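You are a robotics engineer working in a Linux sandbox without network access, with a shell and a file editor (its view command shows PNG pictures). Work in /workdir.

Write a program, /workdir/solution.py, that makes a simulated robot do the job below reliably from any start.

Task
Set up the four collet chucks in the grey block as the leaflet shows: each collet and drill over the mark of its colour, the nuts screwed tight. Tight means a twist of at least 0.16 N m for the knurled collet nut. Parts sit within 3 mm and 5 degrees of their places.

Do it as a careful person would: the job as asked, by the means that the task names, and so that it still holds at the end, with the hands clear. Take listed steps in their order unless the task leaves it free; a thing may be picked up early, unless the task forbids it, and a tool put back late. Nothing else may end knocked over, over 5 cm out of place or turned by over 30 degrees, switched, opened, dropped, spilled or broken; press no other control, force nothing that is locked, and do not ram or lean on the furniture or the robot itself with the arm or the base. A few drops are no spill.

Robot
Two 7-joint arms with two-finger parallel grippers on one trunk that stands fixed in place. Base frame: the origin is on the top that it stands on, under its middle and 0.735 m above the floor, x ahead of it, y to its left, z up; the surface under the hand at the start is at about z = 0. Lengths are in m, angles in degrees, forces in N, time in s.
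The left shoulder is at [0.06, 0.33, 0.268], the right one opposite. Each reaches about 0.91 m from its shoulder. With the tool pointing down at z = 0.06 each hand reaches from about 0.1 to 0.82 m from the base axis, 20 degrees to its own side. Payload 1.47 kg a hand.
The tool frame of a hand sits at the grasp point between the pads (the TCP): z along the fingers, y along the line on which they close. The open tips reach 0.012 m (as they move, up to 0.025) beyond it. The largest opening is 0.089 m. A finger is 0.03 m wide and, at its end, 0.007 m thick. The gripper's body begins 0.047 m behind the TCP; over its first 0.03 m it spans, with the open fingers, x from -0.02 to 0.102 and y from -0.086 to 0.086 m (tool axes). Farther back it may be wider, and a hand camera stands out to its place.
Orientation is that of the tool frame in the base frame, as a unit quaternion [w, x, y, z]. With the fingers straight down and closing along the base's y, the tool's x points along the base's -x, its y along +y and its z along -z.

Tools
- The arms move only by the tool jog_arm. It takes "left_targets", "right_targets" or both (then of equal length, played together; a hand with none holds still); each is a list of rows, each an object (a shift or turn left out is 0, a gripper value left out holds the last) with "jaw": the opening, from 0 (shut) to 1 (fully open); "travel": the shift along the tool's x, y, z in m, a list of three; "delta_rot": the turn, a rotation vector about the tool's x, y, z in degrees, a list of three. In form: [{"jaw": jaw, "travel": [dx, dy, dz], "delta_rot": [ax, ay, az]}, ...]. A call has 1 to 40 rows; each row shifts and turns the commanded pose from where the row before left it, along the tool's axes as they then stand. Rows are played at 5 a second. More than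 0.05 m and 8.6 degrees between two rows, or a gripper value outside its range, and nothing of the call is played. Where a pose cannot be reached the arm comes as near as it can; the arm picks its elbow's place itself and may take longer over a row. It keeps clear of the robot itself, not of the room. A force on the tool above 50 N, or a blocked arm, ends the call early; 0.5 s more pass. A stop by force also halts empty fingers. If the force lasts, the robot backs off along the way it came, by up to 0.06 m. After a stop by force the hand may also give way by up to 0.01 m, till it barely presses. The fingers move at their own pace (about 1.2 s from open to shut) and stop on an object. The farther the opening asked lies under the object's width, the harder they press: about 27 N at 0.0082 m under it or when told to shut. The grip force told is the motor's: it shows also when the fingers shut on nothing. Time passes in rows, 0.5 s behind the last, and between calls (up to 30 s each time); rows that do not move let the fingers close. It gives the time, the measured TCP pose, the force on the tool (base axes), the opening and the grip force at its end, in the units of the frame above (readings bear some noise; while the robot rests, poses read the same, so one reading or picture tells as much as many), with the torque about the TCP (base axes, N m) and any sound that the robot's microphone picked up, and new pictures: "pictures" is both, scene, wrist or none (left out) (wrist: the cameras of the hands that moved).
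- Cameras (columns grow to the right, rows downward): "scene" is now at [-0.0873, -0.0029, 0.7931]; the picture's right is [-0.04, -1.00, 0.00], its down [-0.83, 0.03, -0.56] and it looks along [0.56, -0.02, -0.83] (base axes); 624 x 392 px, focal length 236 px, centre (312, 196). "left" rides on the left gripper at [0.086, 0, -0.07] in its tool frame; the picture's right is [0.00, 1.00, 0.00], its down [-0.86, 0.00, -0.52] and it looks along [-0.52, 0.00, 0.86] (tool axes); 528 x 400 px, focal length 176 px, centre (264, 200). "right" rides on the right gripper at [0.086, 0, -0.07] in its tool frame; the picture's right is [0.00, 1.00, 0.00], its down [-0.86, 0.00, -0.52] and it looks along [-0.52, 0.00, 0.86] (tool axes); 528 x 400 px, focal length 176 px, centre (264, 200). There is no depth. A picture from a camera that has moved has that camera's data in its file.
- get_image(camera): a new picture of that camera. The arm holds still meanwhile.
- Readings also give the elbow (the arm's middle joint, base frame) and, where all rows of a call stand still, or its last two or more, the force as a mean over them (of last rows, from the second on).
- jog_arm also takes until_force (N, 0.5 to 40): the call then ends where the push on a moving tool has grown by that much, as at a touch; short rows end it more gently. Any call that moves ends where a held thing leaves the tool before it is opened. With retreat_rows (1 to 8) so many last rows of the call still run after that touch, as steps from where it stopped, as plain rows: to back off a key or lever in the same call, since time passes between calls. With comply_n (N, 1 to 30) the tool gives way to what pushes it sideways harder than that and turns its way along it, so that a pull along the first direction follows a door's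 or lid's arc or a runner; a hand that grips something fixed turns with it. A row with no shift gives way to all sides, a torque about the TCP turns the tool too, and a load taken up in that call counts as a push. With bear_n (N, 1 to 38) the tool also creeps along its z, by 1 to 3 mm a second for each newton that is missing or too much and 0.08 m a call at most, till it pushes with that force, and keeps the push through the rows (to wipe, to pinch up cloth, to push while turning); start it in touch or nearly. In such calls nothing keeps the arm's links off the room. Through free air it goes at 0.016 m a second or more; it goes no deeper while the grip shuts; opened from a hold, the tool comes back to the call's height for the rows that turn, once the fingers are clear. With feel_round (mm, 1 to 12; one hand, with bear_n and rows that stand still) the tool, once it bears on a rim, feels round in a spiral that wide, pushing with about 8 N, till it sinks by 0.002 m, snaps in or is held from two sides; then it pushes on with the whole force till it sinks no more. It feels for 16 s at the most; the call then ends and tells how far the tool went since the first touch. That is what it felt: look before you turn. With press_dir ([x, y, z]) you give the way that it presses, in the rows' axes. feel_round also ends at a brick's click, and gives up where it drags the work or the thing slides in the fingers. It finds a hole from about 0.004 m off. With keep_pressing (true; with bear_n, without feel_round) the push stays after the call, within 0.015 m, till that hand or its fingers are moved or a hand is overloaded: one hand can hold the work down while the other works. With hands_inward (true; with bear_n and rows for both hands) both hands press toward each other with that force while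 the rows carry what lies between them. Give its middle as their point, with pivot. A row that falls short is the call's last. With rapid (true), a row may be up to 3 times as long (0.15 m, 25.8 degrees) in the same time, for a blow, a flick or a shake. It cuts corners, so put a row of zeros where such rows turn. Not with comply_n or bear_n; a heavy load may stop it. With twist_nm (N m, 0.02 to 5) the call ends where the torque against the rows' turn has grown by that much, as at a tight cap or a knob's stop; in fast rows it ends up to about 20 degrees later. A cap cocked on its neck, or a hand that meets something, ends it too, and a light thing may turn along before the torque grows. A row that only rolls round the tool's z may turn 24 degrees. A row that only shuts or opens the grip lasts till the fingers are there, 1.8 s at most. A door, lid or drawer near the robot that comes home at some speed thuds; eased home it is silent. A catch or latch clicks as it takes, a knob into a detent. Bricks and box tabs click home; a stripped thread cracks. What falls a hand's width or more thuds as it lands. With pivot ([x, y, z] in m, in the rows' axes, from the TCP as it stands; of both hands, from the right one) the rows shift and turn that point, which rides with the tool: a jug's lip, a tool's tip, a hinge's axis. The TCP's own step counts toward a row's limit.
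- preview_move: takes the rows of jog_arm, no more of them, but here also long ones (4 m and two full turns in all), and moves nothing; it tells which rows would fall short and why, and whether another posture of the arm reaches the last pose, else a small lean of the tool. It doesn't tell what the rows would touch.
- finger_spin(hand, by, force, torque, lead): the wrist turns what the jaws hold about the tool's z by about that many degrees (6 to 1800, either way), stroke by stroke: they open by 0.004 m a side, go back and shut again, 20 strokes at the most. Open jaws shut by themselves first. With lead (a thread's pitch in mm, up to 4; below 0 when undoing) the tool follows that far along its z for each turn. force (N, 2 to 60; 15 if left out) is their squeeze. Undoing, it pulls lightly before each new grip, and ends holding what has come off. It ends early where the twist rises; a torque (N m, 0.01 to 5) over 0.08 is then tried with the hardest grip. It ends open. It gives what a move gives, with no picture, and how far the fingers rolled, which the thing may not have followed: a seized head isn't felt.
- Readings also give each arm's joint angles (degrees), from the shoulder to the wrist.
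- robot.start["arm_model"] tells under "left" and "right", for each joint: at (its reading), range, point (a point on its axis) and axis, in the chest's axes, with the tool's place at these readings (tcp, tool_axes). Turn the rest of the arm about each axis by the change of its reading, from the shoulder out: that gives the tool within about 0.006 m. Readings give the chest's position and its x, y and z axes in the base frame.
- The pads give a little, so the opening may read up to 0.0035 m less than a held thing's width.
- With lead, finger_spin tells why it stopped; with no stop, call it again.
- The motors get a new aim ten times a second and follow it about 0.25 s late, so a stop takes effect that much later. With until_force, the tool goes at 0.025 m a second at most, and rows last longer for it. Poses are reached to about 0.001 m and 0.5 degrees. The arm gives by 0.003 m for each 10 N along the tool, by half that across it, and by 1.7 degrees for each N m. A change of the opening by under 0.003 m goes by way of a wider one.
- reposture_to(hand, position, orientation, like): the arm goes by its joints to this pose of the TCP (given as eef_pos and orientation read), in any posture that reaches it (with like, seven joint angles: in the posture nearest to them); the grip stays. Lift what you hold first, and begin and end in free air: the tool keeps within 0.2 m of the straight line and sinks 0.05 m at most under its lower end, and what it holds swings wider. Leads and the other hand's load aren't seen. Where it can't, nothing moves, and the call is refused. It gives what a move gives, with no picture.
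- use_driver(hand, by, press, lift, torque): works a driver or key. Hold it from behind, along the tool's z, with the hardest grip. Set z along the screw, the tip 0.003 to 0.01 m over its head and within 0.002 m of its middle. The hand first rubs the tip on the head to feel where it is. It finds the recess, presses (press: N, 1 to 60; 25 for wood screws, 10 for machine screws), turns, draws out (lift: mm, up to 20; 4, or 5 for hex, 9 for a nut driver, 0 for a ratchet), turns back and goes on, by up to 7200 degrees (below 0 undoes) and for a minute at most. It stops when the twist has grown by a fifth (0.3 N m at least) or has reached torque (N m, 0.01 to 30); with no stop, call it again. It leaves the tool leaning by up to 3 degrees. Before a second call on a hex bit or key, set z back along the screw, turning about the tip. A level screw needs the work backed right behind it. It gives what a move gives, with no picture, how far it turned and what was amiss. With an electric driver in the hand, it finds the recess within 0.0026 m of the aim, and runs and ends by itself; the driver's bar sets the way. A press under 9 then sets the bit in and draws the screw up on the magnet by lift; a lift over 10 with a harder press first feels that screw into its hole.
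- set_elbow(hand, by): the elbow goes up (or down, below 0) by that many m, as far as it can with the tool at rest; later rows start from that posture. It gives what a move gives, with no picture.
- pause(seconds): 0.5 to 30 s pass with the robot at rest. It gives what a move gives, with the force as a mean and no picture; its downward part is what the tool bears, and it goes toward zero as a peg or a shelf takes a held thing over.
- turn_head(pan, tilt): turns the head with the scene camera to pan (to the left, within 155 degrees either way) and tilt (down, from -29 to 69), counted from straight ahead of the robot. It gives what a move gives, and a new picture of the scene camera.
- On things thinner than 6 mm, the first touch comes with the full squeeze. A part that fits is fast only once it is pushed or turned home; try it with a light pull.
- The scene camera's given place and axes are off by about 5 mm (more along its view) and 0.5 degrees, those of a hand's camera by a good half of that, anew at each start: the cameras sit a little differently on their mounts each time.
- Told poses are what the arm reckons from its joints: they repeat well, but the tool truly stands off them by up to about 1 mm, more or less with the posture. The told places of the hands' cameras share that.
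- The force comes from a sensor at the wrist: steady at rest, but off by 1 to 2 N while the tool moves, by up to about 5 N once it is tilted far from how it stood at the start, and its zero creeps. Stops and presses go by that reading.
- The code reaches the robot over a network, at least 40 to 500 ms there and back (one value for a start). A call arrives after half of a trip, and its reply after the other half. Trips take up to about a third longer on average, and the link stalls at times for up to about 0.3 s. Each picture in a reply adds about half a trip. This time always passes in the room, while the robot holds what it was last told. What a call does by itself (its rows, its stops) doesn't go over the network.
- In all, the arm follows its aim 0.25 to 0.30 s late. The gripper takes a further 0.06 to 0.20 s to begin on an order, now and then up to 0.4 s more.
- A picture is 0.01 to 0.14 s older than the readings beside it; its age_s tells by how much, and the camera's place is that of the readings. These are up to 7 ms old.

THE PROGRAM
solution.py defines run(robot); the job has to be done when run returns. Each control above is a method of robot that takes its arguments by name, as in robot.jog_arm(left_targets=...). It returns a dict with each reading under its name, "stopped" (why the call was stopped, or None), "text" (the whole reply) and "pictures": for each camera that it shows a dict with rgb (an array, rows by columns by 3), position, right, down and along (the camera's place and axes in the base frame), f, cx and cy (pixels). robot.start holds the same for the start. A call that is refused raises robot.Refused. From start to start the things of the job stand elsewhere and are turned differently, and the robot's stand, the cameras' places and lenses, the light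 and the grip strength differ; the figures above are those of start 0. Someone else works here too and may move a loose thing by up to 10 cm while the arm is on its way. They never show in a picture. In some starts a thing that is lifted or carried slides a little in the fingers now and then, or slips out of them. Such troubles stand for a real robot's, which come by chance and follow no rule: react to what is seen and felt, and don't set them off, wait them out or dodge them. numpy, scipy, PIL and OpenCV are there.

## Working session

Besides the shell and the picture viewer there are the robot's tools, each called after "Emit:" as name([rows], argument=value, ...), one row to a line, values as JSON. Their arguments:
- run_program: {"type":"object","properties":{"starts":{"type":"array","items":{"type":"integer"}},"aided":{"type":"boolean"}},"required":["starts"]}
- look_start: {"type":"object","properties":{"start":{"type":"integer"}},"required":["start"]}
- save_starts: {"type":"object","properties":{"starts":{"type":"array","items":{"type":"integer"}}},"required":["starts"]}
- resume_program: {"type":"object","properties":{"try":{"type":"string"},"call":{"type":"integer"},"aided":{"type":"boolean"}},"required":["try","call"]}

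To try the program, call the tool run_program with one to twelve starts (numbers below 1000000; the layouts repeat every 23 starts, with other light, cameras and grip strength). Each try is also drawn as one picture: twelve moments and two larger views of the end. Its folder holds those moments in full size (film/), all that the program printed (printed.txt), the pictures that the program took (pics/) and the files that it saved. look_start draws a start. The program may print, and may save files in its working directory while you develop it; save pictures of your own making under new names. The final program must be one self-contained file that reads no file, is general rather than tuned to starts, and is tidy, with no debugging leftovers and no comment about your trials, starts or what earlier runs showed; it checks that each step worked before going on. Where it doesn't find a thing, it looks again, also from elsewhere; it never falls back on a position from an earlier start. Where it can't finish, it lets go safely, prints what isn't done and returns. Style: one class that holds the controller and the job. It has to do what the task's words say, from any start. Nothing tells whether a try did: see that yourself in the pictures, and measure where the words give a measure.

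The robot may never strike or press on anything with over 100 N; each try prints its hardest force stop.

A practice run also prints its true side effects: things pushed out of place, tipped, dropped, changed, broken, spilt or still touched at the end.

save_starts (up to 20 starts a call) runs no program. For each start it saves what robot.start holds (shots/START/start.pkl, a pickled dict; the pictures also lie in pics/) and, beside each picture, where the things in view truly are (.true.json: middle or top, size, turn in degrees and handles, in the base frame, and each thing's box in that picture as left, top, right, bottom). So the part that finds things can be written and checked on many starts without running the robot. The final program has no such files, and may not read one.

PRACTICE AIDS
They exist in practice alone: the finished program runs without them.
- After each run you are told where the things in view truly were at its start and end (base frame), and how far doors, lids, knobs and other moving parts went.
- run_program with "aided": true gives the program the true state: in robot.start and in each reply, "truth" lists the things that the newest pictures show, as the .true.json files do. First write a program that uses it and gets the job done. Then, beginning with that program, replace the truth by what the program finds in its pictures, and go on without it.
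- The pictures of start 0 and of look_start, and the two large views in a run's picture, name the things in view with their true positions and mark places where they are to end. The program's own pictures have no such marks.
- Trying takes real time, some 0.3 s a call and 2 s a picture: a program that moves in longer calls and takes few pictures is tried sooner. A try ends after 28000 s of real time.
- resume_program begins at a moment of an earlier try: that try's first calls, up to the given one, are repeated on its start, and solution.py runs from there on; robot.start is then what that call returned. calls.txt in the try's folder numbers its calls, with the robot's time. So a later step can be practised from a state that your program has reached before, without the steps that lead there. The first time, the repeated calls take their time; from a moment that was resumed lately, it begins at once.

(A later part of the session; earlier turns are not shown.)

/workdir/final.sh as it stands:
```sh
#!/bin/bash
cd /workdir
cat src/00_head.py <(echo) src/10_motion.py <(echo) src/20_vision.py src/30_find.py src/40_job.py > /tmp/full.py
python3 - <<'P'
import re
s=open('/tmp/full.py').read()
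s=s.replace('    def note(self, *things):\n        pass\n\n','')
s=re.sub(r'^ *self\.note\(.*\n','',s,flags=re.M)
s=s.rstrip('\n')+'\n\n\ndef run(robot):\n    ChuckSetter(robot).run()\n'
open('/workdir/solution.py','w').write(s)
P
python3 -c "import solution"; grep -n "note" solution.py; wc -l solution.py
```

Emit:
run_program(starts=[4,6,8,12,13,21,15,19], aided=true)

```text
start 4: the program ran to its end; ended at 654 s after 370 calls; force stops 0; side effects: none; picture: runs/042_start4/film.png
truly, at the start (base frame, m): collet chuck middle [0.49, -0.284, 0.048], turned 160.0 degrees; six millimetre collet middle [0.563, 0.228, 0.018], turned 80.0 degrees; six millimetre drill middle [0.364, 0.339, 0.05], turned 112.0 degrees; collet chuck middle [0.49, -0.2, 0.048], turned 110.0 degrees; eight millimetre collet middle [0.459, 0.354, 0.018], turned 97.0 degrees; eight millimetre drill middle [0.336, 0.409, 0.053], turned 112.0 degrees; collet chuck middle [0.41, -0.285, 0.048], turned -170.0 degrees; ten millimetre collet middle [0.531, 0.392, 0.018], turned 114.0 degrees; ten millimetre drill middle [0.379, 0.303, 0.056], turned 112.0 degrees; collet chuck middle [0.41, -0.201, 0.048], turned 55.0 degrees; twelve millimetre collet middle [0.393, 0.227, 0.018], turned 106.0 degrees; twelve millimetre drill middle [0.35, 0.374, 0.059], turned 112.0 degrees; knurled collet nut middle [0.489, -0.101, 0.012], turned -19.0 degrees; knurled collet nut middle [0.511, -0.019, 0.012], turned 26.0 degrees; knurled collet nut middle [0.524, 0.057, 0.012], turned 0.0 degrees; knurled collet nut middle [0.466, 0.216, 0.012], turned -15.0 degrees
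truly, at the end (base frame, m): collet chuck middle [0.41, 0.003, 0.049], turned 89.0 degrees; six millimetre collet middle [0.41, -0.072, 0.088], turned 91.0 degrees; six millimetre drill middle [0.41, -0.072, 0.115], turned 140.0 degrees; collet chuck middle [0.41, 0.153, 0.049], turned 90.0 degrees; eight millimetre collet middle [0.409, 0.003, 0.088], turned 106.0 degrees; eight millimetre drill middle [0.409, 0.003, 0.118], turned 140.0 degrees; collet chuck middle [0.41, -0.072, 0.049], turned -89.0 degrees; ten millimetre collet middle [0.409, 0.078, 0.088], turned 125.0 degrees; ten millimetre drill middle [0.409, 0.078, 0.121], turned 121.0 degrees; collet chuck middle [0.41, 0.078, 0.049], turned 90.0 degrees; twelve millimetre collet middle [0.409, 0.153, 0.088], turned -1.0 degrees; twelve millimetre drill middle [0.409, 0.153, 0.124], turned 121.0 degrees; knurled collet nut middle [0.41, -0.072, 0.098], turned -29.0 degrees; knurled collet nut middle [0.41, 0.003, 0.098], turned 96.0 degrees; knurled collet nut middle [0.41, 0.078, 0.098], turned -74.0 degrees; knurled collet nut middle [0.41, 0.153, 0.098], turned -25.0 degrees
[] []

start 6: the program ran to its end; ended at 885 s after 486 calls; force stops 0; side effects: none; picture: runs/042_start6/film.png
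truly, at the start (base frame, m): collet chuck middle [0.402, -0.358, 0.048], turned 128.0 degrees; six millimetre collet middle [0.569, 0.262, 0.018], turned 114.0 degrees; collet chuck middle [0.446, -0.287, 0.048], turned 78.0 degrees; eight millimetre collet middle [0.488, 0.389, 0.018], turned 107.0 degrees; eight millimetre drill middle [0.297, 0.427, 0.053], turned 78.0 degrees; collet chuck middle [0.334, -0.316, 0.048], turned 158.0 degrees; ten millimetre collet middle [0.419, 0.44, 0.018], turned 119.0 degrees; ten millimetre drill middle [0.274, 0.315, 0.056], turned 78.0 degrees; collet chuck middle [0.378, -0.245, 0.048], turned 23.0 degrees; twelve millimetre collet middle [0.468, 0.336, 0.018], turned 108.0 degrees; twelve millimetre drill middle [0.29, 0.389, 0.059], turned 78.0 degrees; knurled collet nut middle [0.526, -0.114, 0.012], turned 18.0 degrees; knurled collet nut middle [0.505, -0.033, 0.012], turned 14.0 degrees; knurled collet nut middle [0.549, 0.092, 0.012], turned 10.0 degrees; knurled collet nut middle [0.427, 0.243, 0.012], turned -8.0 degrees; chuck board middle [0.39, -0.301, 0.017], turned 58.0 degrees
truly, at the end (base frame, m): collet chuck middle [0.41, -0.072, 0.049], turned 91.0 degrees; six millimetre collet middle [0.41, -0.073, 0.088], turned 46.0 degrees; six millimetre drill middle [0.409, -0.073, 0.115], turned 109.0 degrees; collet chuck middle [0.41, 0.077, 0.049], turned 89.0 degrees; eight millimetre collet middle [0.41, 0.003, 0.088], turned 118.0 degrees; eight millimetre drill middle [0.409, 0.003, 0.118], turned 58.0 degrees; collet chuck middle [0.41, 0.003, 0.049], turned -90.0 degrees; ten millimetre collet middle [0.41, 0.077, 0.088], turned 131.0 degrees; ten millimetre drill middle [0.409, 0.077,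 0.121], turned 88.0 degrees; collet chuck middle [0.41, 0.153, 0.049], turned 90.0 degrees; twelve millimetre collet middle [0.409, 0.153, 0.088], turned 117.0 degrees; twelve millimetre drill middle [0.409, 0.153, 0.124], turned 86.0 degrees; knurled collet nut middle [0.41, -0.072, 0.098], turned 98.0 degrees; knurled collet nut middle [0.41, 0.003, 0.098], turned 75.0 degrees; knurled collet nut middle [0.41, 0.077, 0.098], turned -60.0 degrees; knurled collet nut middle [0.41, 0.153, 0.098], turned -39.0 degrees
[] []

start 8: the program ran to its end; ended at 1263 s after 616 calls; force stops 0; side effects: none; picture: runs/042_start8/film.png
truly, at the start (base frame, m): collet chuck middle [0.542, -0.267, 0.048], turned 168.0 degrees; six millimetre collet middle [0.549, 0.306, 0.018], turned 67.0 degrees; collet chuck middle [0.53, -0.184, 0.048], turned 118.0 degrees; eight millimetre collet middle [0.419, 0.363, 0.018], turned 52.0 degrees; collet chuck middle [0.463, -0.279, 0.048], turned -162.0 degrees; ten millimetre collet middle [0.441, 0.413, 0.018], turned 108.0 degrees; ten millimetre drill middle [0.24, 0.306, 0.056], turned 71.0 degrees; collet chuck middle [0.451, -0.196, 0.048], turned 63.0 degrees; twelve millimetre collet middle [0.431, 0.294, 0.018], turned 64.0 degrees; knurled collet nut middle [0.542, -0.092, 0.012], turned -14.0 degrees; knurled collet nut middle [0.471, 0.007, 0.012], turned -26.0 degrees; knurled collet nut middle [0.544, 0.037, 0.012], turned -28.0 degrees; knurled collet nut middle [0.557, 0.116, 0.012], turned -10.0 degrees; chuck board middle [0.497, -0.232, 0.017], turned 98.0 degrees; leaflet middle [0.212, -0.036, 0.133], turned 87.0 degrees
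truly, at the end (base frame, m): collet chuck middle [0.41, -0.073, 0.049], turned -89.0 degrees; six millimetre collet middle [0.41, -0.073, 0.088], turned 132.0 degrees; six millimetre drill middle [0.409, -0.073, 0.115], turned 111.0 degrees; collet chuck middle [0.41, 0.153, 0.049], turned 90.0 degrees; eight millimetre collet middle [0.41, 0.002, 0.088], turned 46.0 degrees; eight millimetre drill middle [0.41, 0.002, 0.118], turned 126.0 degrees; collet chuck middle [0.41, 0.002, 0.049], turned -91.0 degrees; ten millimetre collet middle [0.409, 0.078, 0.088], turned 120.0 degrees; ten millimetre drill middle [0.409, 0.078, 0.121], turned 80.0 degrees; collet chuck middle [0.41, 0.078, 0.049], turned 90.0 degrees; twelve millimetre collet middle [0.409, 0.153, 0.088], turned 77.0 degrees; twelve millimetre drill middle [0.409, 0.153, 0.124], turned 80.0 degrees; knurled collet nut middle [0.41, -0.073, 0.098], turned -23.0 degrees; knurled collet nut middle [0.41, 0.153, 0.098], turned -23.0 degrees; knurled collet nut middle [0.41, 0.002, 0.098], turned -98.0 degrees; knurled collet nut middle [0.41, 0.078, 0.098], turned 0.0 degrees
[] []

start 12: the program ran to its end; ended at 1561 s after 765 calls; force stops 0; side effects: none; picture: runs/042_start12/film.png
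truly, at the start (base frame, m): collet chuck middle [0.456, -0.348, 0.048], turned 161.0 degrees; six millimetre collet middle [0.428, 0.252, 0.018], turned 96.0 degrees; collet chuck middle [0.455, -0.264, 0.048], turned 111.0 degrees; eight millimetre collet middle [0.527, 0.316, 0.018], turned 60.0 degrees; eight millimetre drill middle [0.326, 0.419, 0.053], turned 84.0 degrees; collet chuck middle [0.376, -0.349, 0.048], turned -169.0 degrees; ten millimetre collet middle [0.472, 0.344, 0.018], turned 104.0 degrees; ten millimetre drill middle [0.314, 0.306, 0.056], turned 84.0 degrees; collet chuck middle [0.375, -0.265, 0.048], turned 56.0 degrees; twelve millimetre collet middle [0.427, 0.311, 0.018], turned 99.0 degrees; twelve millimetre drill middle [0.322, 0.381, 0.059], turned 84.0 degrees; knurled collet nut middle [0.47, -0.114, 0.012], turned 10.0 degrees; knurled collet nut middle [0.55, -0.054, 0.012], turned -6.0 degrees; knurled collet nut middle [0.508, 0.03, 0.012], turned 23.0 degrees; knurled collet nut middle [0.524, 0.177, 0.012], turned 34.0 degrees; chuck board middle [0.416, -0.306, 0.017], turned 91.0 degrees
truly, at the end (base frame, m): collet chuck middle [0.41, -0.073, 0.049], turned -91.0 degrees; six millimetre collet middle [0.41, -0.072, 0.088], turned -28.0 degrees; six millimetre drill middle [0.41, -0.072, 0.115], turned 143.0 degrees; collet chuck middle [0.41, 0.152, 0.049], turned 90.0 degrees; eight millimetre collet middle [0.41, 0.003, 0.088], turned 76.0 degrees; eight millimetre drill middle [0.41, 0.003, 0.118], turned 142.0 degrees; collet chuck middle [0.41, 0.003, 0.049], turned -89.0 degrees; ten millimetre collet middle [0.41, 0.077, 0.088], turned 106.0 degrees; ten millimetre drill middle [0.411, 0.078, 0.121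], turned -15.0 degrees; collet chuck middle [0.41, 0.077, 0.049], turned 91.0 degrees; twelve millimetre drill middle [0.41, 0.152, 0.124], turned 99.0 degrees; knurled collet nut middle [0.41, -0.073, 0.098], turned 24.0 degrees; knurled collet nut middle [0.41, 0.003, 0.098], turned 64.0 degrees; knurled collet nut middle [0.41, 0.077, 0.098], turned -104.0 degrees; knurled collet nut middle [0.41, 0.152, 0.098], turned -135.0 degrees; chuck board middle [0.416, -0.306, 0.017], turned 91.0 degrees
[] []

start 13: the program ran to its end; ended at 2773 s after 1381 calls; force stops 0; side effects: none; picture: runs/042_start13/film.png
truly, at the start (base frame, m): collet chuck middle [0.453, -0.356, 0.048], turned 137.0 degrees; six millimetre collet middle [0.502, 0.326, 0.018], turned 60.0 degrees; six millimetre drill middle [0.373, 0.29, 0.05], turned 86.0 degrees; collet chuck middle [0.486, -0.279, 0.048], turned 87.0 degrees; eight millimetre collet middle [0.503, 0.276, 0.018], turned 115.0 degrees; eight millimetre drill middle [0.379, 0.365, 0.053], turned 86.0 degrees; collet chuck middle [0.38, -0.324, 0.048], turned 167.0 degrees; ten millimetre collet middle [0.448, 0.438, 0.018], turned 118.0 degrees; ten millimetre drill middle [0.371, 0.252, 0.056], turned 86.0 degrees; collet chuck middle [0.413, -0.247, 0.048], turned 32.0 degrees; twelve millimetre collet middle [0.442, 0.272, 0.018], turned 77.0 degrees; twelve millimetre drill middle [0.376, 0.328, 0.059], turned 86.0 degrees; knurled collet nut middle [0.505, -0.064, 0.012], turned -16.0 degrees; knurled collet nut middle [0.54, 0.006, 0.012], turned -34.0 degrees; knurled collet nut middle [0.471, 0.036, 0.012], turned -7.0 degrees; knurled collet nut middle [0.53, 0.214, 0.012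], turned -23.0 degrees
truly, at the end (base frame, m): collet chuck middle [0.41, -0.073, 0.049], turned 89.0 degrees; six millimetre collet middle [0.41, -0.073, 0.088], turned 107.0 degrees; six millimetre drill middle [0.409, -0.073, 0.115], turned 145.0 degrees; collet chuck middle [0.41, 0.152, 0.049], turned -89.0 degrees; eight millimetre collet middle [0.41, 0.002, 0.088], turned 123.0 degrees; eight millimetre drill middle [0.41, 0.002, 0.118], turned 136.0 degrees; collet chuck middle [0.41, 0.002, 0.049], turned 90.0 degrees; ten millimetre drill middle [0.409, 0.077, 0.121], turned 96.0 degrees; collet chuck middle [0.41, 0.077, 0.049], turned -89.0 degrees; twelve millimetre drill middle [0.41, 0.152, 0.124], turned 135.0 degrees; knurled collet nut middle [0.41, 0.002, 0.098], turned 25.0 degrees; knurled collet nut middle [0.41, 0.077, 0.098], turned -124.0 degrees; knurled collet nut middle [0.41, 0.152, 0.098], turned 9.0 degrees; knurled collet nut middle [0.53, 0.217, 0.012], turned -22.0 degrees; chuck board middle [0.433, -0.301, 0.017], turned 67.0 degrees; drill block middle [0.374, 0.309, 0.016], turned 86.0 degrees
[] [('nut', 'red')]

start 21: the program ran to its end; ended at 2196 s after 872 calls; force stops 0; side effects: none; picture: runs/042_start21/film.png
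truly, at the start (base frame, m): collet chuck middle [0.497, -0.383, 0.048], turned 147.0 degrees; six millimetre collet middle [0.519, 0.137, 0.018], turned 111.0 degrees; six millimetre drill middle [0.348, 0.135, 0.05], turned 76.0 degrees; collet chuck middle [0.516, -0.301, 0.048], turned 97.0 degrees; eight millimetre collet middle [0.383, 0.306, 0.018], turned 93.0 degrees; eight millimetre drill middle [0.366, 0.209, 0.053], turned 76.0 degrees; collet chuck middle [0.419, -0.365, 0.048], turned 177.0 degrees; ten millimetre collet middle [0.443, 0.263, 0.018], turned 92.0 degrees; ten millimetre drill middle [0.338, 0.098, 0.056], turned 76.0 degrees; collet chuck middle [0.438, -0.283, 0.048], turned 42.0 degrees; twelve millimetre collet middle [0.503, 0.205, 0.018], turned 73.0 degrees; twelve millimetre drill middle [0.357, 0.172, 0.059], turned 76.0 degrees; knurled collet nut middle [0.508, -0.179, 0.012], turned 3.0 degrees; knurled collet nut middle [0.494, -0.108, 0.012], turned 0.0 degrees; knurled collet nut middle [0.556, -0.016, 0.012], turned -1.0 degrees; knurled collet nut middle [0.524, 0.056, 0.012], turned 28.0 degrees
truly, at the end (base frame, m): collet chuck middle [0.41, -0.173, 0.049], turned 90.0 degrees; six millimetre collet middle [0.41, -0.173, 0.088], turned 122.0 degrees; six millimetre drill middle [0.41, -0.173, 0.115], turned 37.0 degrees; collet chuck middle [0.41, -0.022, 0.049], turned 90.0 degrees; eight millimetre collet middle [0.41, -0.097, 0.088], turned 105.0 degrees; eight millimetre drill middle [0.411, -0.097, 0.118], turned 135.0 degrees; collet chuck middle [0.41, -0.098, 0.049], turned -90.0 degrees; ten millimetre drill middle [0.41, -0.022, 0.121], turned 59.0 degrees; collet chuck middle [0.41, 0.053,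 0.049], turned 90.0 degrees; twelve millimetre collet middle [0.41, 0.053, 0.088], turned 81.0 degrees; twelve millimetre drill middle [0.507, 0.007, 0.006], turned 95.0 degrees; knurled collet nut middle [0.41, -0.173, 0.098], turned -5.0 degrees; knurled collet nut middle [0.41, -0.098, 0.098], turned 17.0 degrees; knurled collet nut middle [0.41, -0.022, 0.098], turned 40.0 degrees; knurled collet nut middle [0.525, 0.057, 0.012], turned 28.0 degrees; chuck board middle [0.467, -0.333, 0.017], turned 77.0 degrees
[] [('drill', 'blue'), ('nut', 'blue')]

start 15: the program ran to its end; ended at 1240 s after 709 calls; force stops 0; side effects: none; picture: runs/042_start15/film.png
truly, at the start (base frame, m): collet chuck middle [0.409, -0.411, 0.048], turned 139.0 degrees; six millimetre collet middle [0.562, 0.12, 0.018], turned 80.0 degrees; six millimetre drill middle [0.356, 0.18, 0.05], turned 82.0 degrees; collet chuck middle [0.439, -0.333, 0.048], turned 89.0 degrees; eight millimetre collet middle [0.423, 0.324, 0.018], turned 102.0 degrees; eight millimetre drill middle [0.366, 0.255, 0.053], turned 82.0 degrees; collet chuck middle [0.334, -0.383, 0.048], turned 169.0 degrees; ten millimetre collet middle [0.55, 0.289, 0.018], turned 94.0 degrees; ten millimetre drill middle [0.35, 0.142, 0.056], turned 82.0 degrees; collet chuck middle [0.365, -0.304, 0.048], turned 34.0 degrees; twelve millimetre collet middle [0.539, 0.204, 0.018], turned 103.0 degrees; twelve millimetre drill middle [0.361, 0.217, 0.059], turned 82.0 degrees; knurled collet nut middle [0.504, -0.167, 0.012], turned -23.0 degrees; knurled collet nut middle [0.534, -0.088, 0.012], turned 25.0 degrees; knurled collet nut middle [0.547, -0.021, 0.012], turned -3.0 degrees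; knurled collet nut middle [0.48, 0.132, 0.012], turned -10.0 degrees
truly, at the end (base frame, m): collet chuck middle [0.41, -0.173, 0.049], turned -91.0 degrees; six millimetre collet middle [0.409, -0.173, 0.088], turned 85.0 degrees; six millimetre drill middle [0.409, -0.173, 0.115], turned 131.0 degrees; collet chuck middle [0.41, -0.022, 0.049], turned 89.0 degrees; eight millimetre collet middle [0.41, -0.098, 0.088], turned 100.0 degrees; eight millimetre drill middle [0.41, -0.098, 0.118], turned 141.0 degrees; collet chuck middle [0.41, -0.098, 0.049], turned 90.0 degrees; ten millimetre collet middle [0.41, -0.022, 0.088], turned 105.0 degrees; ten millimetre drill middle [0.409, -0.022, 0.121], turned 36.0 degrees; collet chuck middle [0.41, 0.052, 0.049], turned 90.0 degrees; twelve millimetre drill middle [0.409, 0.052, 0.124], turned 92.0 degrees; knurled collet nut middle [0.41, -0.173, 0.098], turned 165.0 degrees; knurled collet nut middle [0.41, -0.098, 0.098], turned -85.0 degrees; knurled collet nut middle [0.41, -0.022, 0.098], turned 116.0 degrees; knurled collet nut middle [0.41, 0.052, 0.098], turned 0.0 degrees; chuck board middle [0.386, -0.358, 0.017], turned 69.0 degrees
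[] []

start 19: the program ran to its end; ended at 1843 s after 836 calls; force stops 0; side effects: none; picture: runs/042_start19/film.png
truly, at the start (base frame, m): collet chuck middle [0.524, -0.27, 0.048], turned 164.0 degrees; six millimetre collet middle [0.548, 0.27, 0.018], turned 82.0 degrees; six millimetre drill middle [0.347, 0.3, 0.05], turned 79.0 degrees; collet chuck middle [0.518, -0.186, 0.048], turned 114.0 degrees; eight millimetre collet middle [0.429, 0.413, 0.018], turned 91.0 degrees; eight millimetre drill middle [0.361, 0.375, 0.053], turned 79.0 degrees; collet chuck middle [0.444, -0.275, 0.048], turned -166.0 degrees; ten millimetre collet middle [0.57, 0.332, 0.018], turned 86.0 degrees; ten millimetre drill middle [0.34, 0.263, 0.056], turned 79.0 degrees; collet chuck middle [0.438, -0.192, 0.048], turned 59.0 degrees; twelve millimetre collet middle [0.442, 0.341, 0.018], turned 104.0 degrees; twelve millimetre drill middle [0.354, 0.337, 0.059], turned 79.0 degrees; knurled collet nut middle [0.49, -0.083, 0.012], turned -11.0 degrees; knurled collet nut middle [0.491, 0.019, 0.012], turned -1.0 degrees; knurled collet nut middle [0.5, 0.09, 0.012], turned -4.0 degrees; knurled collet nut middle [0.482, 0.207, 0.012], turned 29.0 degrees
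truly, at the end (base frame, m): collet chuck middle [0.41, 0.003, 0.049], turned 90.0 degrees; six millimetre collet middle [0.41, -0.072, 0.088], turned 91.0 degrees; six millimetre drill middle [0.41, -0.071, 0.115], turned -65.0 degrees; collet chuck middle [0.41, 0.153, 0.049], turned 90.0 degrees; eight millimetre collet middle [0.41, 0.003, 0.088], turned 105.0 degrees; eight millimetre drill middle [0.41, 0.003, 0.118], turned 139.0 degrees; collet chuck middle [0.41, -0.072, 0.049], turned -90.0 degrees; ten millimetre collet middle [0.41, 0.078, 0.088], turned 84.0 degrees; ten millimetre drill middle [0.41, 0.078, 0.121], turned 145.0 degrees; collet chuck middle [0.41, 0.077, 0.049], turned 90.0 degrees; twelve millimetre drill middle [0.409, 0.153, 0.124], turned 89.0 degrees; knurled collet nut middle [0.41, 0.077, 0.098], turned -24.0 degrees; knurled collet nut middle [0.41, -0.072, 0.098], turned 19.0 degrees; knurled collet nut middle [0.41, 0.003, 0.098], turned -14.0 degrees; knurled collet nut middle [0.41, 0.153, 0.098], turned 44.0 degrees; chuck board middle [0.48, -0.233, 0.017], turned 94.0 degrees
[] []
```

```bash
cd /workdir && ./final.sh && wc -l solution.py && python3 dev/lint.py; ls runs | tail -20; cat dev/lg.sh
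```

```text
1746 solution.py
1746 solution.py
unused def __init__
040_start1024
040_start1025
040_start1026
040_start1027
040_start1028
040_start1029
040_start1030
040_start1031
040_start1032
040_start1033
040_start1034
041_start1033
042_start12
042_start13
042_start15
042_start19
042_start21
042_start4
042_start6
042_start8
#!/bin/bash
# run from to
awk -v a=$2 -v b=$3 '$1>=a && $1<=b' /workdir/runs/$1/log.txt | grep -v -E "blobs" | sed -e "s/\['set_all.*//" -e 's/RuntimeError: //' -e 's/; the commanded.*//' | awk '{ if ($3=="sight") {buf[n++]=$0; next} if ($3=="spot"||$3=="stock") n=0; for(i=0;i<n;i++) print buf[i]; n=0; print }' | cut -c1-${4:-170}
```

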